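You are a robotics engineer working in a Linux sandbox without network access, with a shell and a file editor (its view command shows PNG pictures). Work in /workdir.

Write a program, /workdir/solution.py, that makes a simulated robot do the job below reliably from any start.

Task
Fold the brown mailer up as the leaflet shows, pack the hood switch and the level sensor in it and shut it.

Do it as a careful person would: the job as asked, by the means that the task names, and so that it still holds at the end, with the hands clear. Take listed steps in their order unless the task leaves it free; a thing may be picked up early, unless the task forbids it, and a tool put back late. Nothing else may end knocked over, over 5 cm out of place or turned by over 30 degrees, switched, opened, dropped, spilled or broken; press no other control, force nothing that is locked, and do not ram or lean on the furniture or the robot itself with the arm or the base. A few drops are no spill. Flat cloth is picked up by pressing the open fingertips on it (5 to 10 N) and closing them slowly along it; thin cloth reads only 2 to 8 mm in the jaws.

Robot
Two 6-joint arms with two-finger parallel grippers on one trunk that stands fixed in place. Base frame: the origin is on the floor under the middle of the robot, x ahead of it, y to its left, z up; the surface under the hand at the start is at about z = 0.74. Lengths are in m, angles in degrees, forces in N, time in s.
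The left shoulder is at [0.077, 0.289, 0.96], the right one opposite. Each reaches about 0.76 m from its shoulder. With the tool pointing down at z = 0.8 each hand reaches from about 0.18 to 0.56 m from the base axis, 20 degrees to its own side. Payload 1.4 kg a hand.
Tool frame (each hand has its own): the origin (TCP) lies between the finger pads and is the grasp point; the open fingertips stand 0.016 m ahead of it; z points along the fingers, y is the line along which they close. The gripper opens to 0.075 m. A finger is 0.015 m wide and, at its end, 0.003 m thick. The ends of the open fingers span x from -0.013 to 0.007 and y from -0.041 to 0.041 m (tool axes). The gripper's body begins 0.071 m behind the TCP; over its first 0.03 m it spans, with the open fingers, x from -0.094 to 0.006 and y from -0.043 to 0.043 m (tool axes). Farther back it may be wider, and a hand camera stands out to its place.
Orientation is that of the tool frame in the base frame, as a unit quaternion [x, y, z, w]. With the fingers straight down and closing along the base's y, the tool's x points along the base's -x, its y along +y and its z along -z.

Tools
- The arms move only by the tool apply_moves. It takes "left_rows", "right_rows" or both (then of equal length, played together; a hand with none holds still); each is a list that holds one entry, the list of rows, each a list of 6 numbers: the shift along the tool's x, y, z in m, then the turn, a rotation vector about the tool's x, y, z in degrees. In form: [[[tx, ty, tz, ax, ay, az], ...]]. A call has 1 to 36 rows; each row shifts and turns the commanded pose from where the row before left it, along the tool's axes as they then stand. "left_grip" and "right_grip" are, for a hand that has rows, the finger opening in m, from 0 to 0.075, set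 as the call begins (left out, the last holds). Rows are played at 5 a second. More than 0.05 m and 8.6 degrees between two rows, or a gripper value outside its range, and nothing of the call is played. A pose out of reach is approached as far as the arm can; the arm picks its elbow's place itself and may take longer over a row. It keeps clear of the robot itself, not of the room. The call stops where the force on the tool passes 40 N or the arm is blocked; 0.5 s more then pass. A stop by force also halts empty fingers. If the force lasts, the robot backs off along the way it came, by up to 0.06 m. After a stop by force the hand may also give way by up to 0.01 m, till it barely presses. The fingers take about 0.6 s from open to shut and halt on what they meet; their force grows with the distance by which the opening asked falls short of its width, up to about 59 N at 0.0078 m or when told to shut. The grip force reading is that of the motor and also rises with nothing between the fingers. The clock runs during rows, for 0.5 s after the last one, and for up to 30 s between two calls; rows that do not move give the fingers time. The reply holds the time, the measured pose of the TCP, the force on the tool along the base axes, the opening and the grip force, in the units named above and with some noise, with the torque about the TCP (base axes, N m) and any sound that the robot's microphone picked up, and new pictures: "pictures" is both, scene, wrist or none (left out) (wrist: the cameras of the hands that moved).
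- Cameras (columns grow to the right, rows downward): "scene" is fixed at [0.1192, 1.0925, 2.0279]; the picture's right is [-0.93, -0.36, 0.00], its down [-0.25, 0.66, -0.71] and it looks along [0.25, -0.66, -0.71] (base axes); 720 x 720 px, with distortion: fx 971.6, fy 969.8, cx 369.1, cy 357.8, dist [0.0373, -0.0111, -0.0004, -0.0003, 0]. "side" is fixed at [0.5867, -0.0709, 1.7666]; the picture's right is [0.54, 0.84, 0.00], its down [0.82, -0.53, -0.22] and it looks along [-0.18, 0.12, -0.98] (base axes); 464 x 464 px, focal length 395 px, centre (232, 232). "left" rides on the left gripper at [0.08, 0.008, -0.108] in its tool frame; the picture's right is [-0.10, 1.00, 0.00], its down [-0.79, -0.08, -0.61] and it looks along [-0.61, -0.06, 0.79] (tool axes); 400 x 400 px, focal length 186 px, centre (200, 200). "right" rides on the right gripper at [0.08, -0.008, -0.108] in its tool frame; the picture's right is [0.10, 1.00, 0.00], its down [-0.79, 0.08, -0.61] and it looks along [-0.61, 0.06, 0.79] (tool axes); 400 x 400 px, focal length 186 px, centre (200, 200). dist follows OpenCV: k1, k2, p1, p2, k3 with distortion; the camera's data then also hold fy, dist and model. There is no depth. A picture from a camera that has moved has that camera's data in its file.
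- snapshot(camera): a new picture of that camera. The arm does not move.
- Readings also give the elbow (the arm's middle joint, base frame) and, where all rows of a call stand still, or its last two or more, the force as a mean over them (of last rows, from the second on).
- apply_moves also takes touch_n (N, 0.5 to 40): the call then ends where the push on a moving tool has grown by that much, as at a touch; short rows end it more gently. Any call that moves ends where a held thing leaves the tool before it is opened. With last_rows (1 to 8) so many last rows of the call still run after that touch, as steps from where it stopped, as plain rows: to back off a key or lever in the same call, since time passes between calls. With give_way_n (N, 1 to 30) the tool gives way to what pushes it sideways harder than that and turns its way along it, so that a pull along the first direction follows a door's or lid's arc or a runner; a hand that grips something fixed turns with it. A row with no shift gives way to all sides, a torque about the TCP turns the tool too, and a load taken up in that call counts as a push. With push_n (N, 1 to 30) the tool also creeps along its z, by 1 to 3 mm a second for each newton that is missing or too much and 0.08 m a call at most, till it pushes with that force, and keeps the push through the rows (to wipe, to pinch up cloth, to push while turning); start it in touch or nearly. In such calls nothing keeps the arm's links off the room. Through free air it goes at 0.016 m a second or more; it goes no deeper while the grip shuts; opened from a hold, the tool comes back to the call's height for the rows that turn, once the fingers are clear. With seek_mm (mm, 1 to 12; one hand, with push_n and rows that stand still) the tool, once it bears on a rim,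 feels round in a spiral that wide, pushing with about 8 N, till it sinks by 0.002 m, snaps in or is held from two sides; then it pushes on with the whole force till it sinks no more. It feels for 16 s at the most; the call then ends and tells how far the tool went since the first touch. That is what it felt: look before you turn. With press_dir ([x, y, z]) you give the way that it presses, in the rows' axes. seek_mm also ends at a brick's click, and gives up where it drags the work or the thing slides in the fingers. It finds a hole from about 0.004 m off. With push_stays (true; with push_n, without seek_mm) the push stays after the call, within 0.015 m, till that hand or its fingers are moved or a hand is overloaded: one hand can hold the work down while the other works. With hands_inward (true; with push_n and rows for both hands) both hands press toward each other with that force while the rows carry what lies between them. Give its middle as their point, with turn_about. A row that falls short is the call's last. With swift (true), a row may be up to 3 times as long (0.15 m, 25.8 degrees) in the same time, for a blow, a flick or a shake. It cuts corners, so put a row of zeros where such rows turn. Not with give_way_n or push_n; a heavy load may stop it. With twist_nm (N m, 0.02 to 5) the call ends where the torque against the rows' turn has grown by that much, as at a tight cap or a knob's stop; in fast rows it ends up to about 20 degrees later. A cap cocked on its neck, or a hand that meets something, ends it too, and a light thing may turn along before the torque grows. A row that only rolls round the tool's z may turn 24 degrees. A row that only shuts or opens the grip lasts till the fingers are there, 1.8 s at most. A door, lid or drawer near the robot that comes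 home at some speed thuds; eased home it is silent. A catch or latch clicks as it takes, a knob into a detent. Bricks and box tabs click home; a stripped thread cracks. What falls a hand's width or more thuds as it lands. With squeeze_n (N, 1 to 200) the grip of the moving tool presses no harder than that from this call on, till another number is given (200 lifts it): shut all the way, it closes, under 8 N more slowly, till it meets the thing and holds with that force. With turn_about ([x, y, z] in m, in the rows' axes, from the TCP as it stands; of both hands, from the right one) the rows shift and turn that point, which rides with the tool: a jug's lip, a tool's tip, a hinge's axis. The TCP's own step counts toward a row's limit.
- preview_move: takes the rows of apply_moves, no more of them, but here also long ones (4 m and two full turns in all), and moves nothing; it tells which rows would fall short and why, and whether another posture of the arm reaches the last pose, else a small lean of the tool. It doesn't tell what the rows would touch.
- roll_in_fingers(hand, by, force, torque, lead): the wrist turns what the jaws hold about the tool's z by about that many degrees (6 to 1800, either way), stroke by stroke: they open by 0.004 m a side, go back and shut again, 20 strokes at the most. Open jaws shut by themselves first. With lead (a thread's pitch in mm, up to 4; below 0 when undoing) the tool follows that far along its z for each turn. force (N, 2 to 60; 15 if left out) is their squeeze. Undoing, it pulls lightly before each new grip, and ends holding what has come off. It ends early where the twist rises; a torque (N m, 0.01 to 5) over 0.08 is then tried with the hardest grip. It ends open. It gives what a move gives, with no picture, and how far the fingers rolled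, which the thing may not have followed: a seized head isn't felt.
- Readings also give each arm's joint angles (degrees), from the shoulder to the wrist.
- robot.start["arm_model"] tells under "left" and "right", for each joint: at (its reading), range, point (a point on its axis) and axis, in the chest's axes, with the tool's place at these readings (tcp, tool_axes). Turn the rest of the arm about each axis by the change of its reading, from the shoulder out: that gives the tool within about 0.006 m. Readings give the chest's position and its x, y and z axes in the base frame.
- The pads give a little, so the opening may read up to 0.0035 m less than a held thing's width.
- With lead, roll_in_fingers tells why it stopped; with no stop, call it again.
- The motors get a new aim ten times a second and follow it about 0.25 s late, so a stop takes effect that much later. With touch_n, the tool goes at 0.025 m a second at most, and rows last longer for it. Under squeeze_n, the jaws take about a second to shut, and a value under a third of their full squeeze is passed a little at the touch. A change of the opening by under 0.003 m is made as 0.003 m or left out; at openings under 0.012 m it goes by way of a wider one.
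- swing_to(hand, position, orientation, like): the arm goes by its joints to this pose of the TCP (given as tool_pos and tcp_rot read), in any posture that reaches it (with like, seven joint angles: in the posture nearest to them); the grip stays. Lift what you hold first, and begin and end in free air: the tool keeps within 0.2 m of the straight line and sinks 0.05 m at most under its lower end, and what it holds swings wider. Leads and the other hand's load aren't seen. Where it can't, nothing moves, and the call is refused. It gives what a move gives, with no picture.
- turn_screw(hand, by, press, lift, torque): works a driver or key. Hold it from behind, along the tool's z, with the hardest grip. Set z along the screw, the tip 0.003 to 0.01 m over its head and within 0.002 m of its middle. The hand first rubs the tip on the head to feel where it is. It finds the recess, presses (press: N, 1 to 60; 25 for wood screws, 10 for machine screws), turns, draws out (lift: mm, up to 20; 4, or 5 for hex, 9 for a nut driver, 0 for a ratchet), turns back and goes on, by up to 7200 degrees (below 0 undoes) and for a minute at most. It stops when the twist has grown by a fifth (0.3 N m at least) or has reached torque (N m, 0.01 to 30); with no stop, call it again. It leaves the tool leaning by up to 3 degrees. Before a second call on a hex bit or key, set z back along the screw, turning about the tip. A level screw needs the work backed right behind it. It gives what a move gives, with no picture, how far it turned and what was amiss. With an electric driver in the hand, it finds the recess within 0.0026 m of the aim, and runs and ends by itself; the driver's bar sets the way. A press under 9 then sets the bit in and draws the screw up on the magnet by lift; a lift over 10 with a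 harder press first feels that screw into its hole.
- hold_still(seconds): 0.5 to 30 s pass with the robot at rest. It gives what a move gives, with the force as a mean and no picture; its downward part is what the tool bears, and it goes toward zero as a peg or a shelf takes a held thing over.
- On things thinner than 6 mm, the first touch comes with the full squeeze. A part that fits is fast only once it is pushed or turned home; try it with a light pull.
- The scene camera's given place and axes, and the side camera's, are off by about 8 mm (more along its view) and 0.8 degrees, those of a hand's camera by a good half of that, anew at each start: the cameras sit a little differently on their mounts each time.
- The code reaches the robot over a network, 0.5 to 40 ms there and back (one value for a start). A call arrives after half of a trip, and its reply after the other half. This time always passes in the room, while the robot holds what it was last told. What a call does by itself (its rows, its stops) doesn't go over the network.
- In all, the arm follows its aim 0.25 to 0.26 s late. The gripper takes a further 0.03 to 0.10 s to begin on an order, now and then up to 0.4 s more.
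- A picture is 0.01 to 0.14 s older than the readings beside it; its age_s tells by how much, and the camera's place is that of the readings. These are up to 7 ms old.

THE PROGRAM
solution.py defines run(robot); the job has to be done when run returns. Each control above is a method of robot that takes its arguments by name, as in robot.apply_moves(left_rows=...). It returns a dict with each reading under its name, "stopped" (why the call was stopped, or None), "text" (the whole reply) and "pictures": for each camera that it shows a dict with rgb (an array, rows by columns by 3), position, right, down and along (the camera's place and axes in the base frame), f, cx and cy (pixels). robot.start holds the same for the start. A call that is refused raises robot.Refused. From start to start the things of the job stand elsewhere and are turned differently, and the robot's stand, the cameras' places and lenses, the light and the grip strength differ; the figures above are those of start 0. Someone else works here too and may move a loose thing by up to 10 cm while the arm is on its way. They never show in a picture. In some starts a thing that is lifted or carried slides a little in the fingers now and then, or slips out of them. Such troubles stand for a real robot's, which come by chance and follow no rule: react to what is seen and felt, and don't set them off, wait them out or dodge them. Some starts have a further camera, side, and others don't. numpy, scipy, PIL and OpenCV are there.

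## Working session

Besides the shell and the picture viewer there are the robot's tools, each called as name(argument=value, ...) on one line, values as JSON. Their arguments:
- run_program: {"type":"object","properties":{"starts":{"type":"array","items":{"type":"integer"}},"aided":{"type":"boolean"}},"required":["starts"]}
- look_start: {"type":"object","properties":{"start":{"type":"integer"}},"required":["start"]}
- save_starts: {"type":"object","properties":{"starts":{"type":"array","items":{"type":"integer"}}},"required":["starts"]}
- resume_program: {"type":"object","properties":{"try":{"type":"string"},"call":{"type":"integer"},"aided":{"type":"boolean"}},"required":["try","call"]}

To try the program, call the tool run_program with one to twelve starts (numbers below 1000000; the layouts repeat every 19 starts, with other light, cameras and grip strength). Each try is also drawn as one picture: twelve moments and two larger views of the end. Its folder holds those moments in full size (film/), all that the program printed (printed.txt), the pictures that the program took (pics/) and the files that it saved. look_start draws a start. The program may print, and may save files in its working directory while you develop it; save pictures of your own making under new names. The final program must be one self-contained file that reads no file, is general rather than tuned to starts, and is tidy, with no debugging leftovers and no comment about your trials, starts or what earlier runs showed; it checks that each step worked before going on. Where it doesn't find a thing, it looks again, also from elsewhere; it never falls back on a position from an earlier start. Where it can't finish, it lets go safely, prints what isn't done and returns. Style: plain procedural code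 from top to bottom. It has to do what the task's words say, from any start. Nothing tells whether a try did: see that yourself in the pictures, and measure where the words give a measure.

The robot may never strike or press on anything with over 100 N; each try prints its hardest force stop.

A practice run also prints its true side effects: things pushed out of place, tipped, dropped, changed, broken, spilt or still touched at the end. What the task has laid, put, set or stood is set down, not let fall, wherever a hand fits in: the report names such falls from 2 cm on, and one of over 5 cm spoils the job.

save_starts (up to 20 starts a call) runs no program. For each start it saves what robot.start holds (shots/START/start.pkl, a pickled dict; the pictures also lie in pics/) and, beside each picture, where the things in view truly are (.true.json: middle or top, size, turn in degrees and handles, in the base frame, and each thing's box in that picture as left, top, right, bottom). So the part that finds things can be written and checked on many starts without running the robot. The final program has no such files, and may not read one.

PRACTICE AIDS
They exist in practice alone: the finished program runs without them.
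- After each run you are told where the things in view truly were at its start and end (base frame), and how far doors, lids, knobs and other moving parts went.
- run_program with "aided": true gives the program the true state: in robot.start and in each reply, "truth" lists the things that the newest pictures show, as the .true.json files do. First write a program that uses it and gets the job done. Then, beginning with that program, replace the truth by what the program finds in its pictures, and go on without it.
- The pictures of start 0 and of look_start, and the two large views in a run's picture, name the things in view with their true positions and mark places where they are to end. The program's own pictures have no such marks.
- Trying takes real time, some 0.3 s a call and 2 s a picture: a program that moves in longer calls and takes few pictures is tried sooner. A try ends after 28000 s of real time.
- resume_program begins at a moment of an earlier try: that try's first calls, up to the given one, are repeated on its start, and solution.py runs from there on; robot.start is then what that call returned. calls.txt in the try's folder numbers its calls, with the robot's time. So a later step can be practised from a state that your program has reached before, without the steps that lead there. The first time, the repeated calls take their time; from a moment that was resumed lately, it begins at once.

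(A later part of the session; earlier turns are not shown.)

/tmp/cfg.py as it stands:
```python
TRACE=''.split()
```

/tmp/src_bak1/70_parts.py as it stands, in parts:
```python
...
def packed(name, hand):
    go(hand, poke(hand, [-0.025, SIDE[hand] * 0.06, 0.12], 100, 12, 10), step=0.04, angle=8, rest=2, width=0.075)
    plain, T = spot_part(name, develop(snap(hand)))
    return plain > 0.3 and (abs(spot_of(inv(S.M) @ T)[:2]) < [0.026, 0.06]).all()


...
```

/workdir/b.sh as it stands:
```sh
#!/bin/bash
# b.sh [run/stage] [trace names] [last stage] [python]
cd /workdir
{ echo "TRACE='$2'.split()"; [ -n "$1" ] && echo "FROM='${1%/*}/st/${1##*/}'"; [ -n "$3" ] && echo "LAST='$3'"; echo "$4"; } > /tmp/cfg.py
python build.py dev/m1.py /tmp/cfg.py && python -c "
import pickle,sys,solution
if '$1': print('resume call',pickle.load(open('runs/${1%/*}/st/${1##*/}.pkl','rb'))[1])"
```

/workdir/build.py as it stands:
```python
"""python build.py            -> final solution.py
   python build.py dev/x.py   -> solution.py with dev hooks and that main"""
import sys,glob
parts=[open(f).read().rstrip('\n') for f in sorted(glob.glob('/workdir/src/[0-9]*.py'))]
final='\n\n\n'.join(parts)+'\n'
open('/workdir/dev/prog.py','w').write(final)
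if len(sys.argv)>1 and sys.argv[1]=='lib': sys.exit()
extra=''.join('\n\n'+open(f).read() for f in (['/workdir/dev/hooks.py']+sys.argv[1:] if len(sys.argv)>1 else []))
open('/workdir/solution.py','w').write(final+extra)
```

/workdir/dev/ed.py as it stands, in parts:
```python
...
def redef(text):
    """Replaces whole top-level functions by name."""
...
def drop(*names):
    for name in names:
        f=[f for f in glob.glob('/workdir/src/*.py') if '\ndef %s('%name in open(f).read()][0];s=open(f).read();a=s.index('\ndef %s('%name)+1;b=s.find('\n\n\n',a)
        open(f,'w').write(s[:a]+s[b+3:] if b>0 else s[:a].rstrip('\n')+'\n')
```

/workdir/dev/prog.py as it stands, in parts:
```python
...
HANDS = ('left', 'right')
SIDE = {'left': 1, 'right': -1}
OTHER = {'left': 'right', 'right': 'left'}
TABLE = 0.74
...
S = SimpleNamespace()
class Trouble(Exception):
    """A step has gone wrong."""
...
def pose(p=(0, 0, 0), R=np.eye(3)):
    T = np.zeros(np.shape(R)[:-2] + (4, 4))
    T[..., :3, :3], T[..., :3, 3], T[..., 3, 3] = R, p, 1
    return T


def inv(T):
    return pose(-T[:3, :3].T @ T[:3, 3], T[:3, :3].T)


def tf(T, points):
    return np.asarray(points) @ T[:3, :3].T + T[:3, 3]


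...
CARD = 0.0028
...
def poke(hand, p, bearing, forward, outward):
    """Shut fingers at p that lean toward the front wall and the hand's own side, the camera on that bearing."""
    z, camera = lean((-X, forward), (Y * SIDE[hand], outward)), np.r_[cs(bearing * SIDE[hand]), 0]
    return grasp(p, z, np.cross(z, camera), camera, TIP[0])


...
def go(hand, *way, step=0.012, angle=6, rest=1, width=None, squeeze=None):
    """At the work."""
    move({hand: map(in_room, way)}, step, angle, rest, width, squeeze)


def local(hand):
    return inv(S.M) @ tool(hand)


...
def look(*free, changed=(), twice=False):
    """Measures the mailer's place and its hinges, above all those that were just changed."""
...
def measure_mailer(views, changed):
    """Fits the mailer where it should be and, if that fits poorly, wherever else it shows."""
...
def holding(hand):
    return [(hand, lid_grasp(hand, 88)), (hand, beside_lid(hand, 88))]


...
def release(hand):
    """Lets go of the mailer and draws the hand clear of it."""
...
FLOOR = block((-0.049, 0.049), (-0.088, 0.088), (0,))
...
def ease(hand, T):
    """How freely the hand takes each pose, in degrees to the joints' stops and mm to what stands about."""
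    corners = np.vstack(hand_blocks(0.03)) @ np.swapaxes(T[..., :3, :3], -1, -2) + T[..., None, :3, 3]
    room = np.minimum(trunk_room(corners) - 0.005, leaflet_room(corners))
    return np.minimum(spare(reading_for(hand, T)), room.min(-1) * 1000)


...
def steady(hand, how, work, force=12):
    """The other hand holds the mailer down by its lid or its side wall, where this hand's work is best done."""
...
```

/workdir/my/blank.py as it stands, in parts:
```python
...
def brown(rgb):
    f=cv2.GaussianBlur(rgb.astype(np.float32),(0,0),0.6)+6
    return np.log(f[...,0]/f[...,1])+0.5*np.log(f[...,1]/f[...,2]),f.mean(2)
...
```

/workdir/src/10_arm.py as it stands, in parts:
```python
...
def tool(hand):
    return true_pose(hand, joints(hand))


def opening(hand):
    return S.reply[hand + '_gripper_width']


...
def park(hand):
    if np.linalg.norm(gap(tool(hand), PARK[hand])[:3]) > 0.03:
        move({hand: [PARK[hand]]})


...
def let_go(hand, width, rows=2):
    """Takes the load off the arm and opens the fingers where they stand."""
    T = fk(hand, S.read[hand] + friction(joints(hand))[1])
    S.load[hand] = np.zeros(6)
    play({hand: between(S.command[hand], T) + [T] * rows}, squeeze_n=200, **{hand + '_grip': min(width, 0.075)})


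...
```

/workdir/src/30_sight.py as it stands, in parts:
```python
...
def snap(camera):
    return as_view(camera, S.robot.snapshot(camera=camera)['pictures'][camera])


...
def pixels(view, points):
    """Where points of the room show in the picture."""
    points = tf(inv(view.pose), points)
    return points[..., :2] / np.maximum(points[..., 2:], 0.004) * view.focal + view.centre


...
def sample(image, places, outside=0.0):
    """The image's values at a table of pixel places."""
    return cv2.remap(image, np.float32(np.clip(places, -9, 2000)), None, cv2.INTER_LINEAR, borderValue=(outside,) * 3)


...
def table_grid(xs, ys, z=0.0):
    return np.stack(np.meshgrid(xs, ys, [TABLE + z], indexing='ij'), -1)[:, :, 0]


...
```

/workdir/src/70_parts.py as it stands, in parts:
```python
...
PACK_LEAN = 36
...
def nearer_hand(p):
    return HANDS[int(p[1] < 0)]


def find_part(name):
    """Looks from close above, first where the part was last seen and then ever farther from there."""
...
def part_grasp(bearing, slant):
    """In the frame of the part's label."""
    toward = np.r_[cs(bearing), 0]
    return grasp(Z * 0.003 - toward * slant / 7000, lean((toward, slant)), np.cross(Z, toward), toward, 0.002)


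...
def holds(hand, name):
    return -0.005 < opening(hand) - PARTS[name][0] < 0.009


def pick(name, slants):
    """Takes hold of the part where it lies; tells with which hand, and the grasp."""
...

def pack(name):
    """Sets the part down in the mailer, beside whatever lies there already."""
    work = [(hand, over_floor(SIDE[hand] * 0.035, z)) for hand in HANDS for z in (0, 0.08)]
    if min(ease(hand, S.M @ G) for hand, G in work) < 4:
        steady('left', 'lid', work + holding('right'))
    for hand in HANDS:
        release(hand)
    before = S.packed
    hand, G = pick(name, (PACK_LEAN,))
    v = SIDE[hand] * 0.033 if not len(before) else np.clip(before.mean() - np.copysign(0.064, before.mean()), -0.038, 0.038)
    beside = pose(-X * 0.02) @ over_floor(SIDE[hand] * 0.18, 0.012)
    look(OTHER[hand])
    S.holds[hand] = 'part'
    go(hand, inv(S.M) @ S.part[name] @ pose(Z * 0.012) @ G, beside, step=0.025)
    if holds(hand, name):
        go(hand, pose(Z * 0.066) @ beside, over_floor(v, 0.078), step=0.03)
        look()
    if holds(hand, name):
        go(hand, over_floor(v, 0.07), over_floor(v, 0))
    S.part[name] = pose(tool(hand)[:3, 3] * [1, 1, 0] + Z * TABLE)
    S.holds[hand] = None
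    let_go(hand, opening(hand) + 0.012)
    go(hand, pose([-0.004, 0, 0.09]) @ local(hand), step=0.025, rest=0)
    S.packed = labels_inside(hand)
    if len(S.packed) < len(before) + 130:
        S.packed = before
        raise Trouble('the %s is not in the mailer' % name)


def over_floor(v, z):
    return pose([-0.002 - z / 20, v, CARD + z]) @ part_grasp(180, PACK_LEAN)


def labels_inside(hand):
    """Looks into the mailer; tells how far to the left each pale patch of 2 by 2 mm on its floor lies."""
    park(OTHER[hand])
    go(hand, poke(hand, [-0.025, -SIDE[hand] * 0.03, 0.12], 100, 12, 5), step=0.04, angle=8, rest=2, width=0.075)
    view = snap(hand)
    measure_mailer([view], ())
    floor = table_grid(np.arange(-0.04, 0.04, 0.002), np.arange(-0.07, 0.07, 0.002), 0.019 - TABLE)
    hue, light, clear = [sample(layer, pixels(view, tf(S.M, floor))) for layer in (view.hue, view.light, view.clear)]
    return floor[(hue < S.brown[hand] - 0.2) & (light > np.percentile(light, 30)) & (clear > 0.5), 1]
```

```bash
cd /workdir && cat dev/hooks.py dev/m1.py dev/dry.py dev/ed.py dev/mv.py; ls dev; ls runs | tail -3
```

```text
# ================================================================ development hooks
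import pickle,os,time
D=SimpleNamespace(n=0,truth={},views=0,log=[],dry=False)
TRUE={'front':'front wall','back':'back wall','lid':'lid','tuck':'tuck flap'}
CENTRE={'base':(0,0),'front':(-76.3,0),'back':(76.7,0),'lid':(151.4,0),'tuck':(222.8,0)}
for _h,_s in SIDE.items():
    TRUE.update({_h+' front ear':_h+' front ear',_h+' back ear':_h+' back ear',_h+' wing':_h+' lid wing',_h+' outer':_h+' outer wall',_h+' top':_h+' wall top',_h+' inner':_h+' inner wall'})
    CENTRE.update({_h+' front ear':(-75,106.1*_s),_h+' back ear':(75,106.1*_s),_h+' outer':(0,116*_s),_h+' top':(0,146.8*_s),_h+' inner':(0,176.8*_s),_h+' wing':(151.8,96.6*_s)})
def learn(r):
    if 'truth' in r and r['truth']: D.truth.update({t['name'].replace('brown mailer ',''):dict(t,n=D.n) for t in r['truth']})
class Proxy:
    def __init__(s,robot): s._r=robot;s.start=robot.start;s.Refused=robot.Refused;learn(robot.start)
    def __getattr__(s,k):
        f=getattr(s._r,k)
        def call(**kw):
            try: r=f(**kw)
            finally: D.n+=1
            learn(r)
            if r.get('stopped') and 'left the tool' not in r['stopped']: print('#%d STOP'%D.n,r['stopped'][:110])
            if 'out of reach' in r['text']: print('#%d SHORT'%D.n,[l[:260] for l in r['text'].split('\n') if 'out of reach' in l],r['left_joint angles'],r['right_joint angles'])
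            return r
        return call
def short(k): return ''.join(w[0] for w in k.split()) if ' ' in k else {'front':'F','back':'B'}.get(k,k)
def truth_state(truth=None):
    truth=truth or D.truth;n=max(t['n'] for k,t in truth.items() if k in TRUE.values());A={k:truth[v]['now'] for k,v in TRUE.items() if v in truth};P=[];Q=[]
    A['base']=truth['brown mailer'].get('tilt',0) if truth.get('brown mailer',{}).get('n')==n else 0
    for k,v in dict(TRUE,base='brown mailer').items():
        if v in truth and truth[v]['n']==n: P.append(tf(panel(k,A),np.r_[CENTRE[k],1.4]/1000)[:2]);Q.append(truth[v]['centre'][:2])
    P=np.array(P);Q=np.array(Q);p=P-P.mean(0);q=Q-Q.mean(0)
    a=np.degrees(np.arctan2((p[:,0]*q[:,1]-p[:,1]*q[:,0]).sum(),(p*q).sum()))
    return on_table(*(Q.mean(0)-turn(Z,a)[:2,:2]@P.mean(0)),a),A
_snap=snap
def snap(camera):
    v=_snap(camera)
    if not D.dry:
        os.makedirs('v',exist_ok=True);v.n=D.n
        d=dict(vars(v),truth=dict(D.truth),S={k:getattr(S,k,None) for k in('offset','mount','stand','seat','errors','M','angles','brown')});d['rgb']=cv2.imencode('.png',v.rgb)[1]
        pickle.dump(d,open('v/%04d.pkl'%D.n,'wb'))
    return v
def checkpoint(name):
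    if D.dry: return
    os.makedirs('st',exist_ok=True);d={k:v for k,v in vars(S).items() if k!='robot'};d['reply']={k:v for k,v in S.reply.items() if k not in('pictures','truth')}
    pickle.dump((d,D.n,D.truth),open('st/%s.pkl'%name,'wb'))
def restore(robot,f):
    d,D.n,D.truth=pickle.load(open('/workdir/runs/'+f,'rb'));vars(S).update(d);S.robot=Proxy(robot)
_print=print
def print(*a,**k):
    if D.dry or not hasattr(S,'robot'): return _print(*a,**k)
    with open('log.txt','a') as f: _print(*a,file=f,**k)
import sys
def show(tag,share=0):
    if D.dry: return
    if not D.truth:
        A=S.angles;print('#%d %.0fs %s'%(D.n,S.reply['time_s'],tag),'%.2f'%share,'[%.0f %.0f %.0f]'%tuple(spot_of(S.M)*[1000,1000,1]),*['%s=%.0f'%(short(k),A[k]) for k in NAMES if abs(A[k]-D.last.get(k,0))>3]);D.last.update(A);return
    M,A=truth_state();e=spot_of(inv(M)@S.M);A={k:a for k,a in A.items() if k=='base' or D.truth[TRUE[k]]['n']>=D.n-3}
    print('#%d %.0fs %s'%(D.n,S.reply['time_s'],tag),'%.2f'%share,'[%.0f %.0f %.0f]'%tuple(spot_of(M)*[1000,1000,1]),'e[%.0f %.0f %.1f]'%(e[0]*1000,e[1]*1000,e[2]),
      *['%s=%.0f/%.0f'%(short(k),A[k],S.angles[k]) for k in NAMES if k in A and (abs(A[k]-D.last.get(k,0))>2.5 or abs(A[k]-S.angles[k])>4)]);D.last.update(A)
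D.last={};FROM=None;LAST=None;TRACE=();D.moves=[];D.kept={};BEFORE={}
def stack():
    f=sys._getframe(2);names=[]
    while f: names.append(f.f_code.co_name);f=f.f_back
    return names
_measure=measure_mailer
def measure_mailer(views,changed):
    if D.dry: return 1
    D.log.append(([v.n for v in views],[v.camera for v in views if v.shaky==1],changed));pickle.dump(D.log,open('looks.pkl','wb'))
    share=_measure(views,changed);show(','.join(map(short,changed)),share);return share
_play=play
def play(plan,**options):
    names=stack()
    try: _play(plan,**options)
    finally:
        if set(names)&set(TRACE) and not D.dry:
            h=list(plan)[0];snap(h);M,A=truth_state();G=inv(M)@tool(h);w=opening(h)
            print('  #%d'%D.n,h[0],*[str((tf(G,[.004,s*w/2,.016])*1000).round().astype(int).tolist()).replace(',','') for s in(-1,1)][:2 if w>.015 else 1],'L%.0f'%np.degrees(np.arccos(-G[2,2])),'w%.1f/%.0f'%(w*1000,S.reply[h+'_gripper_force']),'F',*np.round(S.reply[h+'_contact_force']@M[:3,:3]).astype(int),S.reply.get('heard') or '',
              *['%s=%.0f'%(short(k),A[k]) for k in NAMES if k in A and abs(A[k]-D.last.get(k,0))>1.5]);D.last.update({k:A[k] for k in A if abs(A[k]-D.last.get(k,0))>1.5})
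_move=move
def move(ways,*a,**k):
    ways={h:list(w) for h,w in ways.items()};before=dict(S.read);_move(ways,*a,**k)
    if D.dry: return
    for h,w in ways.items():
        T=w[-1][0] if isinstance(w[-1],tuple) else w[-1];q=reading_for(h,T)
        D.moves.append(dict(n=D.n,h=h,who=stack()[:3],want=q-sag(q),q=joints(h),before=before[h],lag=S.lag[h],load=S.load[h],e=tf(tool(h),TIP)-tf(T,TIP),w=opening(h),gf=S.reply[h+'_gripper_force'],F=S.reply[h+'_contact_force'],clicks=S.clicks))
    pickle.dump(D.moves,open('moves.pkl','wb'))
_insist=insist;_begin=begin;_run=run
class Enough(Exception): pass
def insist(step,*what,hinges=()):
    global FROM
    name=step.__name__.split('_')[-1]+''.join(w[0] for w in what)
    if FROM:
        if name!=FROM.split('/')[-1]: return S.kept[name]
        restore(D.robot,FROM+'.pkl');FROM=None;D.last=dict(S.angles)
    checkpoint(name);D.stage=name
    if not D.dry: print('--',name,D.n)
    if name in BEFORE: BEFORE[name]()
    if D.dry and name=='survey':
        vars(S).update({k:v for k,v in pickle.load(open('/tmp/S%d.pkl'%(D.start%19+19),'rb')).items() if k in('table','leaflet','M','angles','brown')});S.brown=dict(left=.5,right=.5);S.fixed={'base'}
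        S.part={k:on_table(*np.array(D.truth[k]['centre'][:2]),D.truth[k]['yaw']) for k in PARTS};return
    S.kept[name]=_insist(step,*what,hinges=hinges)
    if step is pack and not D.dry: print('labels',len(S.packed),round(S.packed.mean(),3))
    if name==LAST: raise Enough
    return S.kept[name]
def begin(robot):
    D.robot=robot
    if FROM: restore(robot,FROM+'.pkl')
    else: _begin(Proxy(robot));S.kept={}
def run(robot):
    try: _run(robot)
    except Enough: pass
    finally:
        if not D.dry:
            L=open('log.txt').read().split('\n');_print(*[l[:130] for l in L[:-2] if l.startswith('trying') or 'STOP' in l],L[-2][:160],sep='\n')
"""A fake robot: goes where it is told."""
import sys;sys.path[:0]=['/workdir','/workdir/my']
import numpy as np,cam
from scipy.spatial.transform import Rotation
class Fake:
    class Refused(Exception): pass
    def __init__(s,P,n):
        s.P=P;s.start=dict(cam.start(n));s.start['truth']=list(cam.truth(n).values());s.T={h:P.read_pose(s.start,h) for h in P.HANDS};s.w={h:.075 for h in P.HANDS};s.t=0;s.log=[];s.q={h:P.ik(h,s.T[h]) for h in P.HANDS}
    def reply(s):
        r=dict(s.start,stopped=None,text='',time_s=s.t,heard='click');r['text']='';r.pop('truth')
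        for h in s.T:
            T=s.P.fk(h,s.q[h]);r[h+'_tool_pos']=T[:3,3];r[h+'_tcp_rot']=Rotation.from_matrix(T[:3,:3]).as_quat();r[h+'_gripper_width']=s.w[h]
        return r
    def apply_moves(s,**k):
        P=s.P;n=max(len(k[h+'_rows'][0]) for h in s.T if h+'_rows' in k);assert n<=36;import inspect;f=sys._getframe(1)
        while f.f_code.co_name in('call','play','move','go','travel','grip','let_go','<lambda>'): f=f.f_back
        who=f.f_code.co_name
        for i in range(n):
            for h in s.T:
                if h+'_rows' not in k: continue
                r=np.array(k[h+'_rows'][0][i]);assert np.linalg.norm(r[:3])<=.05 and np.linalg.norm(r[3:])<=8.6
                s.T[h]=s.T[h]@P.pose(r[:3],P.from_vector(np.radians(r[3:])));s.w[h]=k.get(h+'_grip',s.w[h]);assert 0<=s.w[h]<=.075
                w,m=P.friction(s.q[h]);a=P.ik(h,s.T[h])-m-P.jacobian(h,s.q[h]).T@P.S.load[h]/P.STIFFNESS;s.q[h]=np.clip(s.q[h],a-w,a+w)
            s.log.append((dict(s.T),dict(s.w),P.D.stage+':'+who))
        s.t+=n/5+.5;return s.reply()
    def hold_still(s,seconds): s.t+=seconds;return s.reply()
    def snapshot(s,camera): return s.reply()
if __name__=='__main__':
    import solution as P
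    from design import hands_clear,shelf
    P.D.dry=True;P.pinch=lambda h,w,rows=2:P.grip(h,0,rows);P.holds=lambda *a:True;P.opening=lambda h:.008 if sys._getframe(1).f_code.co_name=="hold_side" else P.S.reply[h+"_gripper_width"];P.rake=lambda h,p:[S.__setitem__((slice(0,3),3),p+P.unit(P.homeward(h,p))*.08) for S in P.S.part.values() if (S[:3,3]==p).all()];P.calibrate=lambda *a:1;P.develop=lambda v:v
    P.spot_part=lambda name,v:(1,P.S.part[name]);P.pixels=lambda v,p:p;P.sample=lambda im,p:im(p);_s=P.snap;P.snap=lambda c:P.SimpleNamespace(camera=c,hue=lambda p:1.*(abs(p[...,1]-.03)>.02+.05*bool(len(P.S.packed))),light=lambda p:p[...,0],clear=lambda p:p[...,0]*0+1)
    for n in map(int,sys.argv[1:]):
        print('start',n);P.D.start=n;f=Fake(P,n);P.run(f);R={}
        for T,w,st in f.log[::2]:
            W=[-.044,0,-.2];a,b=T['left'],T['right']
            R.setdefault(st,[]).append([min(P.spare(P.ik(h,T[h])) for h in T),min(shelf(T[h],w[h]) for h in T)*1000,min(hands_clear(a,w['left'],b,w['right']),hands_clear(b,w['right'],a,w['left'])),np.linalg.norm(P.tf(a,W)-P.tf(b,W))*1000,min(P.leaflet_room(P.tf(T[h],np.vstack(P.hand_blocks(w[h])))).min() for h in T)*1000])
        print('%.0fs'%f.t,*['%s%s'%(k,np.min(v,0).astype(int).tolist()) for k,v in R.items() if (np.min(v,0)<[3,6,35,185,5]).any()])
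import glob
def sub(a,b,n=1):
    hits=[f for f in glob.glob('/workdir/src/*.py')+['/workdir/dev/m1.py'] if a in open(f).read()]
    assert len(hits)==1 or (n==0 and hits),(a,hits)
    for f in hits:
        s=open(f).read();assert n==0 or s.count(a)==n,(a,s.count(a));open(f,'w').write(s.replace(a,b))
def redef(text):
    """Replaces whole top-level functions by name."""
    import re
    for part in re.split(r'\n\n\n(?=def )',text.strip('\n')):
        name=re.match(r'def (\w+)',part).group(1);hits=[f for f in glob.glob('/workdir/src/*.py') if '\ndef %s('%name in open(f).read()]
        if hits:
            f=hits[0];s=open(f).read();a=s.index('\ndef %s('%name)+1;b=s.find('\n\n\n',a);s=s[:a]+part+(s[b:] if b>0 else '\n');at=a+len(part)
        else: s=s[:at]+'\n\n\n'+part+s[at:];at+=3+len(part)
        open(f,'w').write(s)
def drop(*names):
    for name in names:
        f=[f for f in glob.glob('/workdir/src/*.py') if '\ndef %s('%name in open(f).read()][0];s=open(f).read();a=s.index('\ndef %s('%name)+1;b=s.find('\n\n\n',a)
        open(f,'w').write(s[:a]+s[b+3:] if b>0 else s[:a].rstrip('\n')+'\n')
import sys,pickle,numpy as np
for m in pickle.load(open(f'/workdir/runs/{sys.argv[1]}/moves.pkl','rb')):
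    if set(m['who'])&set(sys.argv[2:]): print('#%d'%m['n'],m['h'][0],m['who'][1],(m['e']*1000).round().astype(int).tolist(),np.degrees(m['q']-m['want']).round().astype(int).tolist(),'w%.1f/%.0f'%(m['w']*1000,m['gf']),round(m['load'][2]))
dry.py
ed.py
hooks.py
lk.py
m1.py
m_survey.py
mv.py
off.py
prog.py
x1.py
097_start39
098_start39
099_start39
```

```bash
cd /workdir && ./b.sh "" "" "" "
_aims=aims
def aims(hand,way,step,angle):
    try: return _aims(hand,way,step,angle)
    except Trouble: print(stack()[:6],spot_of(S.M).round(3)); raise
" && timeout 500 python dev/dry.py 17 | cut -c1-400 | head -8
```

```text
start 17
['move', 'move', 'go', 'labels_inside', 'pack', 'insist'] [ 0.382 -0.13  -6.344]
trying again, since the left hand cannot reach a pose
trying again, since the hood switch is not in the mailer
trying again, since the hood switch is not in the mailer
trying again, since the hood switch is not in the mailer
Not done: packing the hood switch, packing the level sensor, shutting the mailer, since the hood switch is not in the mailer.
611s asideh:park[2, 103, 172, 329, 219] out:drag[28, 37, 29, 225, 136] earsl:push_ear[17, 22, 96, 447, -4]
```

```bash
cd /workdir && PYTHONPATH=dev python - <<'E'
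from ed import *
drop('over_floor','labels_inside')
redef('''
def pack(name):
    pass
''')
s=open('src/70_parts.py').read()
a=s.index('def pack(name)')
s=s[:a]+'''def over_floor(v, z):
    return pose([-0.002 - z / 20, v, CARD + z]) @ part_grasp(180, PACK_LEAN)


def put_in(name):
    """Sets the part down in the mailer, beside whatever lies there already."""
    work = [(hand, over_floor(SIDE[hand] * 0.035, z)) for hand in HANDS for z in (0, 0.08)]
    if min(ease(hand, S.M @ G) for hand, G in work) < 4:
        steady('left', 'lid', work + holding('right'))
    for hand in HANDS:
        release(hand)
    hand, G = pick(name, (PACK_LEAN,))
    taken = S.packed.mean() if len(S.packed) else -SIDE[hand] * 0.031
    v = np.clip(taken - np.copysign(0.064, taken), -0.038, 0.038)
    beside = pose(-X * 0.02) @ over_floor(SIDE[hand] * 0.18, 0.012)
    look(OTHER[hand])
    S.holds[hand] = 'part'
    go(hand, inv(S.M) @ S.part[name] @ pose(Z * 0.012) @ G, beside, step=0.025)
    if holds(hand, name):
        go(hand, pose(Z * 0.066) @ beside, over_floor(v, 0.078), step=0.03)
        look()
    if holds(hand, name):
        go(hand, over_floor(v, 0.07), over_floor(v, 0))
    S.part[name] = pose(tool(hand)[:3, 3] * [1, 1, 0] + Z * TABLE)
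    S.holds[hand] = None
    let_go(hand, opening(hand) + 0.012)
    go(hand, pose([-0.004, 0, 0.09]) @ local(hand), step=0.025, rest=0)


def labels_inside():
    """Looks into the mailer; tells how far to the left each pale patch of 2 by 2 mm on its floor lies."""
    hand = nearer_hand(S.M[:3, 3])
    park(OTHER[hand])
    go(hand, poke(hand, [-0.025, -SIDE[hand] * 0.03, 0.12], 100, 12, 5), step=0.04, angle=8, rest=2, width=0.075)
    view = snap(hand)
    measure_mailer([view], ())
    floor = table_grid(np.arange(-0.04, 0.04, 0.002), np.arange(-0.07, 0.07, 0.002), 0.019 - TABLE)
    hue, light, clear = [sample(layer, pixels(view, tf(S.M, floor))) for layer in (view.hue, view.light, view.clear)]
    return floor[(hue < S.brown[hand] - 0.2) & (light > np.percentile(light, 30)) & (clear > 0.5), 1]


def in_mailer(T):
    return all(abs(tf(inv(S.M), T[:3, 3]))[:2] < FLOOR[-1, :2])


def pack(name):
    if not in_mailer(S.part[name]):
        put_in(name)
    labels = labels_inside()
    if len(labels) < len(S.packed) + 130 and not in_mailer(find_part(name)):
        raise Trouble('the %s is not in the mailer' % name)
    S.packed = labels
'''
open('src/70_parts.py','w').write(s)
E
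./b.sh "" "" && (timeout 500 python dev/dry.py 17 | cut -c1-400 | head -8 & timeout 500 python dev/dry.py 3 | cut -c1-400 | head -8; wait)
```

```text
start 3
The mailer is folded, packed and shut.
636s out:drag[13, 44, 30, 222, 193] packl:put_in[19, 73, 34, 229, 253]
start 17
The mailer is folded, packed and shut.
648s asideh:park[2, 103, 172, 329, 219] out:drag[28, 37, 29, 225, 136] earsl:push_ear[17, 22, 96, 447, -4]
```

run_program(starts=[39,43,36,40], aided=true)

```text
start 39: the program ran to its end; ended at 840 s after 521 calls; force stops 0; side effects: none; picture: runs/100_start39/film.png
truly, at the start (base frame, m): brown mailer middle [0.371, -0.105, 0.741], turned -101.0 degrees; hood switch middle [0.504, 0.081, 0.748], turned -116.0 degrees; brown mailer inside top [0.375, -0.106, 0.743], turned -101.0 degrees; level sensor middle [0.373, -0.487, 0.748], turned -95.0 degrees; brown mailer right wall top middle [0.343, -0.249, 0.741], turned to -0.0 degrees (shut 90.0, open 0.0); brown mailer right inner wall middle [0.337, -0.278, 0.741], turned to -0.0 degrees (shut 90.0, open 0.0); brown mailer right outer wall middle [0.349, -0.219, 0.741], turned to -0.0 degrees (shut 90.0, open 0.0); brown mailer right front ear middle [0.277, -0.194, 0.741], turned to -0.0 degrees (shut 90.0, open 0.0); brown mailer right back ear middle [0.424, -0.224, 0.741], turned to 0.0 degrees (shut 90.0, open 0.0); brown mailer front wall middle [0.297, -0.09, 0.741], turned to 0.0 degrees (shut 90.0, open 0.0); brown mailer back wall middle [0.447, -0.12, 0.741], turned to -0.0 degrees (shut 90.0, open 0.0); brown mailer right lid wing middle [0.501, -0.229, 0.741], turned to 0.0 degrees (shut 90.0, open 0.0); brown mailer lid middle [0.52, -0.134,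 0.741], turned to -0.0 degrees (shut 90.0, open 0.0); brown mailer left front ear middle [0.319, 0.014, 0.741], turned to -0.0 degrees (shut 90.0, open 0.0); brown mailer left outer wall middle [0.394, 0.009, 0.741], turned to -0.0 degrees (shut 90.0, open 0.0); brown mailer left back ear middle [0.466, -0.015, 0.741], turned to 0.0 degrees (shut 90.0, open 0.0)
truly, at the end (base frame, m): brown mailer middle [0.44, 0.034, 0.741], turned -108.0 degrees; hood switch middle [0.441, 0.067, 0.751], turned 167.0 degrees; brown mailer inside top [0.444, 0.033, 0.743], turned -108.0 degrees; level sensor middle [0.422, 0.01, 0.751], turned -50.0 degrees; brown mailer right wall top middle [0.414, -0.047, 0.797], turned to 82.0 degrees (shut 90.0, open 0.0); brown mailer left wall top middle [0.466, 0.115, 0.797], turned to 90.4 degrees (shut 90.0, open 0.0); brown mailer right outer wall middle [0.413, -0.05, 0.769], turned to 89.5 degrees (shut 90.0, open 0.0); brown mailer left outer wall middle [0.467, 0.118, 0.769], turned to 89.5 degrees (shut 90.0, open 0.0); brown mailer left front ear middle [0.44, 0.124, 0.768], turned to 89.4 degrees (shut 90.0, open 0.0); brown mailer right lid wing middle [0.417, -0.04, 0.774], turned to 89.3 degrees (shut 90.0, open 0.0); brown mailer right front ear middle [0.387, -0.038, 0.768], turned to 89.4 degrees (shut 90.0, open 0.0); brown mailer right inner wall middle [0.415, -0.043, 0.771], turned to 97.2 degrees (shut 90.0, open 0.0); brown mailer left lid wing middle [0.465, 0.107, 0.774], turned to 90.8 degrees (shut 90.0, open 0.0); brown mailer left inner wall middle [0.465, 0.112, 0.77], turned to 88.8 degrees (shut 90.0, open 0.0); brown mailer right back ear middle [0.44, -0.055, 0.767], turned to 89.4 degrees (shut 90.0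, open 0.0); brown mailer left back ear middle [0.492, 0.107, 0.767], turned to 89.6 degrees (shut 90.0, open 0.0)
truly, parts that move: brown mailer right wall top turns from 90 (shut) to 0 (open) degrees: -0 at the start, -0 to 83 on the way, 82 at the end; brown mailer right inner wall turns from 90 (shut) to 0 (open) degrees: -0 at the start, -0 to 113.1 on the way, 97.2 at the end; brown mailer right outer wall turns from 90 (shut) to 0 (open) degrees: -0 at the start, -0 to 90.5 on the way, 89.5 at the end; brown mailer right front ear turns from 90 (shut) to 0 (open) degrees: -0 at the start, -28.3 to 157.9 on the way, 89.4 at the end; brown mailer right back ear turns from 90 (shut) to 0 (open) degrees: 0 at the start, -28.8 to 172 on the way, 89.4 at the end; brown mailer front wall turns from 90 (shut) to 0 (open) degrees: 0 at the start, 0 to 92.9 on the way, 89.1 at the end; brown mailer back wall turns from 90 (shut) to 0 (open) degrees: -0 at the start, -0 to 147.2 on the way, 91.3 at the end; brown mailer right lid wing turns from 90 (shut) to 0 (open) degrees: 0 at the start, -1.2 to 165.5 on the way, 89.3 at the end
trying again, since the tab of the right side wall has not clicked
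trying again, since the hinge "tuck" stands at only 49 degrees
The mailer is folded, packed and shut.

start 43: the program ran to its end; ended at 918 s after 567 calls; force stops 0; side effects: none; picture: runs/100_start43/film.png
truly, at the start (base frame, m): brown mailer middle [0.377, 0.068, 0.741], turned -86.0 degrees; hood switch middle [0.514, 0.283, 0.748], turned -94.0 degrees; brown mailer inside top [0.381, 0.068, 0.743], turned -86.0 degrees; level sensor middle [0.358, -0.316, 0.748], turned -127.0 degrees; brown mailer right front ear middle [0.31, -0.043, 0.741], turned to -0.0 degrees (shut 90.0, open 0.0); brown mailer right wall top middle [0.387, -0.079, 0.741], turned to -0.0 degrees (shut 90.0, open 0.0); brown mailer right inner wall middle [0.389, -0.109, 0.741], turned to -0.0 degrees (shut 90.0, open 0.0); brown mailer right outer wall middle [0.385, -0.048, 0.741], turned to -0.0 degrees (shut 90.0, open 0.0); brown mailer front wall middle [0.301, 0.063, 0.741], turned to 0.0 degrees (shut 90.0, open 0.0); brown mailer right back ear middle [0.459, -0.033, 0.741], turned to 0.0 degrees (shut 90.0, open 0.0); brown mailer back wall middle [0.454, 0.073, 0.741], turned to -0.0 degrees (shut 90.0, open 0.0); brown mailer left inner wall middle [0.366, 0.244, 0.741], turned to -0.0 degrees (shut 90.0, open 0.0); brown mailer left front ear middle [0.295, 0.169, 0.741], turned to -0.0 degrees (shut 90.0, open 0.0); brown mailer right lid wing middle [0.535, -0.019, 0.741], turned to 0.0 degrees (shut 90.0, open 0.0); brown mailer left outer wall middle [0.37, 0.184, 0.741], turned to -0.0 degrees (shut 90.0, open 0.0); brown mailer left wall top middle [0.368, 0.214, 0.741], turned to -0.0 degrees (shut 90.0, open 0.0)
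truly, at the end (base frame, m): brown mailer middle [0.423, -0.036, 0.741], turned -71.0 degrees; hood switch middle [0.42, -0.015, 0.751], turned 19.0 degrees; brown mailer inside top [0.427, -0.035, 0.743], turned -71.0 degrees; level sensor middle [0.431, -0.088, 0.751], turned -9.0 degrees; brown mailer left wall top middle [0.395, 0.044, 0.797], turned to 89.3 degrees (shut 90.0, open 0.0); brown mailer right wall top middle [0.452, -0.116, 0.797], turned to 86.5 degrees (shut 90.0, open 0.0); brown mailer left outer wall middle [0.394, 0.047, 0.769], turned to 89.5 degrees (shut 90.0, open 0.0); brown mailer left lid wing middle [0.399, 0.037, 0.774], turned to 89.7 degrees (shut 90.0, open 0.0); brown mailer left front ear middle [0.369, 0.035, 0.768], turned to 89.4 degrees (shut 90.0, open 0.0); brown mailer left inner wall middle [0.396, 0.041, 0.77], turned to 89.9 degrees (shut 90.0, open 0.0); brown mailer left back ear middle [0.421, 0.053, 0.767], turned to 89.4 degrees (shut 90.0, open 0.0); brown mailer right outer wall middle [0.453, -0.12, 0.769], turned to 89.5 degrees (shut 90.0, open 0.0); brown mailer right front ear middle [0.425, -0.126, 0.768], turned to 89.4 degrees (shut 90.0, open 0.0); brown mailer right lid wing middle [0.45, -0.109, 0.774], turned to 88.9 degrees (shut 90.0, open 0.0); brown mailer right inner wall middle [0.451, -0.113, 0.77], turned to 92.7 degrees (shut 90.0, open 0.0); brown mailer right back ear middle [0.477, -0.107, 0.767], turned to 89.4 degrees (shut 90.0, open 0.0)
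truly, parts that move: brown mailer right front ear turns from 90 (shut) to 0 (open) degrees: -0 at the start, -28.8 to 153.3 on the way, 89.4 at the end; brown mailer right wall top turns from 90 (shut) to 0 (open) degrees: -0 at the start, -0 to 98.9 on the way, 86.5 at the end; brown mailer right inner wall turns from 90 (shut) to 0 (open) degrees: -0 at the start, -0 to 109.9 on the way, 92.7 at the end; brown mailer right outer wall turns from 90 (shut) to 0 (open) degrees: -0 at the start, -0 to 90.5 on the way, 89.5 at the end; brown mailer front wall turns from 90 (shut) to 0 (open) degrees: 0 at the start, 0 to 92.9 on the way, 89.1 at the end; brown mailer right back ear turns from 90 (shut) to 0 (open) degrees: 0 at the start, -20.1 to 172 on the way, 89.4 at the end; brown mailer back wall turns from 90 (shut) to 0 (open) degrees: -0 at the start, -0 to 145.2 on the way, 91.3 at the end; brown mailer left inner wall turns from 90 (shut) to 0 (open) degrees: -0 at the start, -0 to 117.6 on the way, 89.9 at the end
trying again, since the hinge "left outer" stands at only 42 degrees
trying again, since the tab of the left side wall has not clicked
The mailer is folded, packed and shut.

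start 36: the program ran to its end; ended at 185 s after 134 calls; force stops 0; side effects: returns box right roll is still touched; returns box right inner is still touched; picture: runs/100_start36/film.png
truly, at the start (base frame, m): brown mailer middle [0.246, 0.059, 0.741], turned -80.0 degrees; hood switch middle [0.269, 0.34, 0.748], turned -92.0 degrees; brown mailer inside top [0.25, 0.059, 0.743], turned -80.0 degrees; level sensor middle [0.395, -0.221, 0.748], turned -101.0 degrees; brown mailer right back ear middle [0.338, -0.033, 0.741], turned to 0.0 degrees (shut 90.0, open 0.0); brown mailer right wall top middle [0.271, -0.086, 0.741], turned to -0.0 degrees (shut 90.0, open 0.0); brown mailer right inner wall middle [0.277, -0.116, 0.741], turned to -0.0 degrees (shut 90.0, open 0.0); brown mailer right outer wall middle [0.266, -0.056, 0.741], turned to -0.0 degrees (shut 90.0, open 0.0); brown mailer right lid wing middle [0.412, -0.011, 0.741], turned to 0.0 degrees (shut 90.0, open 0.0); brown mailer right front ear middle [0.19, -0.059, 0.741], turned to -0.0 degrees (shut 90.0, open 0.0); brown mailer back wall middle [0.322, 0.072, 0.741], turned to -0.0 degrees (shut 90.0, open 0.0); brown mailer left back ear middle [0.302, 0.176, 0.741], turned to 0.0 degrees (shut 90.0, open 0.0); brown mailer left lid wing middle [0.379, 0.18, 0.741], turned to 0.0 degrees (shut 90.0, open 0.0); brown mailer lid middle [0.395, 0.085, 0.741], turned to -0.0 degrees (shut 90.0, open 0.0); brown mailer left wall top middle [0.221, 0.203, 0.741], turned to -0.0 degrees (shut 90.0, open 0.0); brown mailer left inner wall middle [0.216, 0.233, 0.741], turned to -0.0 degrees (shut 90.0, open 0.0)
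truly, at the end (base frame, m): brown mailer middle [0.263, 0.079, 0.742], turned -92.0 degrees; hood switch middle [0.33, 0.47, 0.748], turned -63.0 degrees; brown mailer inside top [0.267, 0.079, 0.743], turned -92.0 degrees; level sensor middle [0.343, -0.477, 0.748], turned -163.0 degrees; brown mailer right back ear middle [0.313, -0.028, 0.767], turned to -4.3 degrees (shut 90.0, open 0.0); brown mailer right wall top middle [0.258, -0.067, 0.741], turned to -0.1 degrees (shut 90.0, open 0.0); brown mailer right outer wall middle [0.259, -0.037, 0.742], turned to -0.1 degrees (shut 90.0, open 0.0); brown mailer right inner wall middle [0.258, -0.097, 0.741], turned to 0.1 degrees (shut 90.0, open 0.0); brown mailer right lid wing middle [0.325, -0.019, 0.843], turned to -14.5 degrees (shut 90.0, open 0.0); brown mailer right front ear middle [0.185, -0.025, 0.742], turned to 1.3 degrees (shut 90.0, open 0.0); brown mailer back wall middle [0.315, 0.078, 0.769], turned to 83.3 degrees (shut 90.0, open 0.0); brown mailer lid middle [0.323, 0.078, 0.843], turned to 1.1 degrees (shut 90.0, open 0.0); brown mailer front wall middle [0.186, 0.082, 0.742], turned to 0.5 degrees (shut 90.0, open 0.0); brown mailer tuck flap middle [0.329, 0.078, 0.914], turned to 0.6 degrees (shut 90.0, open 0.0); brown mailer left lid wing middle [0.325, 0.175, 0.844], turned to 0.0 degrees (shut 90.0, open 0.0); brown mailer left back ear middle [0.321, 0.184, 0.767], turned to -8.8 degrees (shut 90.0, open 0.0)
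truly, parts that move: brown mailer right back ear turns from 90 (shut) to 0 (open) degrees: 0 at the start, -30.7 to 37.3 on the way, -4.3 at the end; brown mailer right wall top turns from 90 (shut) to 0 (open) degrees: -0 at the start, -0.1 to 9.6 on the way, -0.1 at the end; brown mailer right inner wall turns from 90 (shut) to 0 (open) degrees: -0 at the start, -0 to 0.2 on the way, 0.1 at the end; brown mailer right outer wall turns from 90 (shut) to 0 (open) degrees: -0 at the start, -12.6 to 5.7 on the way, -0.1 at the end; brown mailer right lid wing turns from 90 (shut) to 0 (open) degrees: 0 at the start, -33.7 to 0.1 on the way, -14.5 at the end; brown mailer right front ear turns from 90 (shut) to 0 (open) degrees: -0 at the start, -0 to 5 on the way, 1.3 at the end; brown mailer back wall turns from 90 (shut) to 0 (open) degrees: -0 at the start, -0 to 146 on the way, 83.3 at the end; brown mailer left back ear turns from 90 (shut) to 0 (open) degrees: 0 at the start, -25.5 to 0 on the way, -8.8 at the end
trying again, since a pose was out of reach
trying again, since a pose was out of reach
trying again, since a pose was out of reach
trying again, since a pose was out of reach
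Not done: folding the mailer, packing the hood switch, packing the level sensor, shutting the mailer, since a pose was out of reach.

start 40: the program ran to its end; ended at 87 s after 73 calls; force stops 0; side effects: none; picture: runs/100_start40/film.png
truly, at the start (base frame, m): brown mailer middle [0.433, -0.058, 0.741], turned -134.0 degrees; hood switch middle [0.63, 0.282, 0.748], turned -123.0 degrees; brown mailer inside top [0.436, -0.061, 0.743], turned -134.0 degrees; level sensor middle [0.444, -0.333, 0.748], turned -134.0 degrees; brown mailer right wall top middle [0.331, -0.164, 0.741], turned to -0.0 degrees (shut 90.0, open 0.0); brown mailer right outer wall middle [0.353, -0.142, 0.741], turned to -0.0 degrees (shut 90.0, open 0.0); brown mailer right inner wall middle [0.31, -0.185, 0.741], turned to -0.0 degrees (shut 90.0, open 0.0); brown mailer right back ear middle [0.413, -0.187, 0.741], turned to 0.0 degrees (shut 90.0, open 0.0); brown mailer right front ear middle [0.306, -0.082, 0.741], turned to -0.0 degrees (shut 90.0, open 0.0); brown mailer right lid wing middle [0.475, -0.233, 0.741], turned to 0.0 degrees (shut 90.0, open 0.0); brown mailer back wall middle [0.488, -0.112, 0.741], turned to -0.0 degrees (shut 90.0, open 0.0); brown mailer front wall middle [0.379, -0.005, 0.741], turned to 0.0 degrees (shut 90.0, open 0.0); brown mailer lid middle [0.542, -0.164, 0.741], turned to -0.0 degrees (shut 90.0, open 0.0); brown mailer left front ear middle [0.453, 0.07, 0.741], turned to -0.0 degrees (shut 90.0, open 0.0); brown mailer tuck flap middle [0.593, -0.213, 0.741], turned to -0.0 degrees (shut 90.0, open 0.0); brown mailer left back ear middle [0.561, -0.034, 0.741], turned to 0.0 degrees (shut 90.0, open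 0.0)
truly, at the end (base frame, m): brown mailer middle [0.433, -0.058, 0.741], turned -134.0 degrees; hood switch middle [0.497, 0.464, 0.748], turned -55.0 degrees; brown mailer inside top [0.436, -0.061, 0.743], turned -134.0 degrees; level sensor middle [0.364, -0.471, 0.748], turned -163.0 degrees; brown mailer right front ear middle [0.306, -0.082, 0.741], turned to -0.0 degrees (shut 90.0, open 0.0); brown mailer left front ear middle [0.453, 0.07, 0.741], turned to -0.0 degrees (shut 90.0, open 0.0); brown mailer right outer wall middle [0.353, -0.142, 0.741], turned to -0.0 degrees (shut 90.0, open 0.0); brown mailer left outer wall middle [0.514, 0.025, 0.741], turned to -0.0 degrees (shut 90.0, open 0.0); brown mailer left wall top middle [0.536, 0.047, 0.741], turned to -0.0 degrees (shut 90.0, open 0.0); brown mailer right wall top middle [0.331, -0.164, 0.741], turned to -0.0 degrees (shut 90.0, open 0.0); brown mailer left inner wall middle [0.556, 0.069, 0.741], turned to -0.0 degrees (shut 90.0, open 0.0); brown mailer right inner wall middle [0.31, -0.185, 0.741], turned to -0.0 degrees (shut 90.0, open 0.0); brown mailer left back ear middle [0.561, -0.034, 0.741], turned to 0.0 degrees (shut 90.0, open 0.0); brown mailer right back ear middle [0.413, -0.187, 0.741], turned to 0.0 degrees (shut 90.0, open 0.0); brown mailer front wall middle [0.379, -0.005, 0.741], turned to 0.0 degrees (shut 90.0, open 0.0); brown mailer back wall middle [0.488, -0.112, 0.741], turned to -0.0 degrees (shut 90.0, open 0.0)
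truly, parts that move: brown mailer right wall top turns from 90 (shut) to 0 (open) degrees: -0 at the start, -0 to -0 on the way, -0 at the end; brown mailer right outer wall turns from 90 (shut) to 0 (open) degrees: -0 at the start, -0 to -0 on the way, -0 at the end; brown mailer right inner wall turns from 90 (shut) to 0 (open) degrees: -0 at the start, -0 to -0 on the way, -0 at the end; brown mailer right back ear turns from 90 (shut) to 0 (open) degrees: 0 at the start, 0 to 0 on the way, 0 at the end; brown mailer right front ear turns from 90 (shut) to 0 (open) degrees: -0 at the start, -0 to -0 on the way, -0 at the end; brown mailer right lid wing turns from 90 (shut) to 0 (open) degrees: 0 at the start, 0 to 0 on the way, 0 at the end; brown mailer back wall turns from 90 (shut) to 0 (open) degrees: -0 at the start, -0 to -0 on the way, -0 at the end; brown mailer front wall turns from 90 (shut) to 0 (open) degrees: 0 at the start, 0 to 0 on the way, 0 at the end
trying again, since the left hand cannot reach a pose
trying again, since the left hand cannot reach a pose
trying again, since the left hand cannot reach a pose
trying again, since the left hand cannot reach a pose
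Not done: folding the mailer, packing the hood switch, packing the level sensor, shutting the mailer, since the left hand cannot reach a pose.
```

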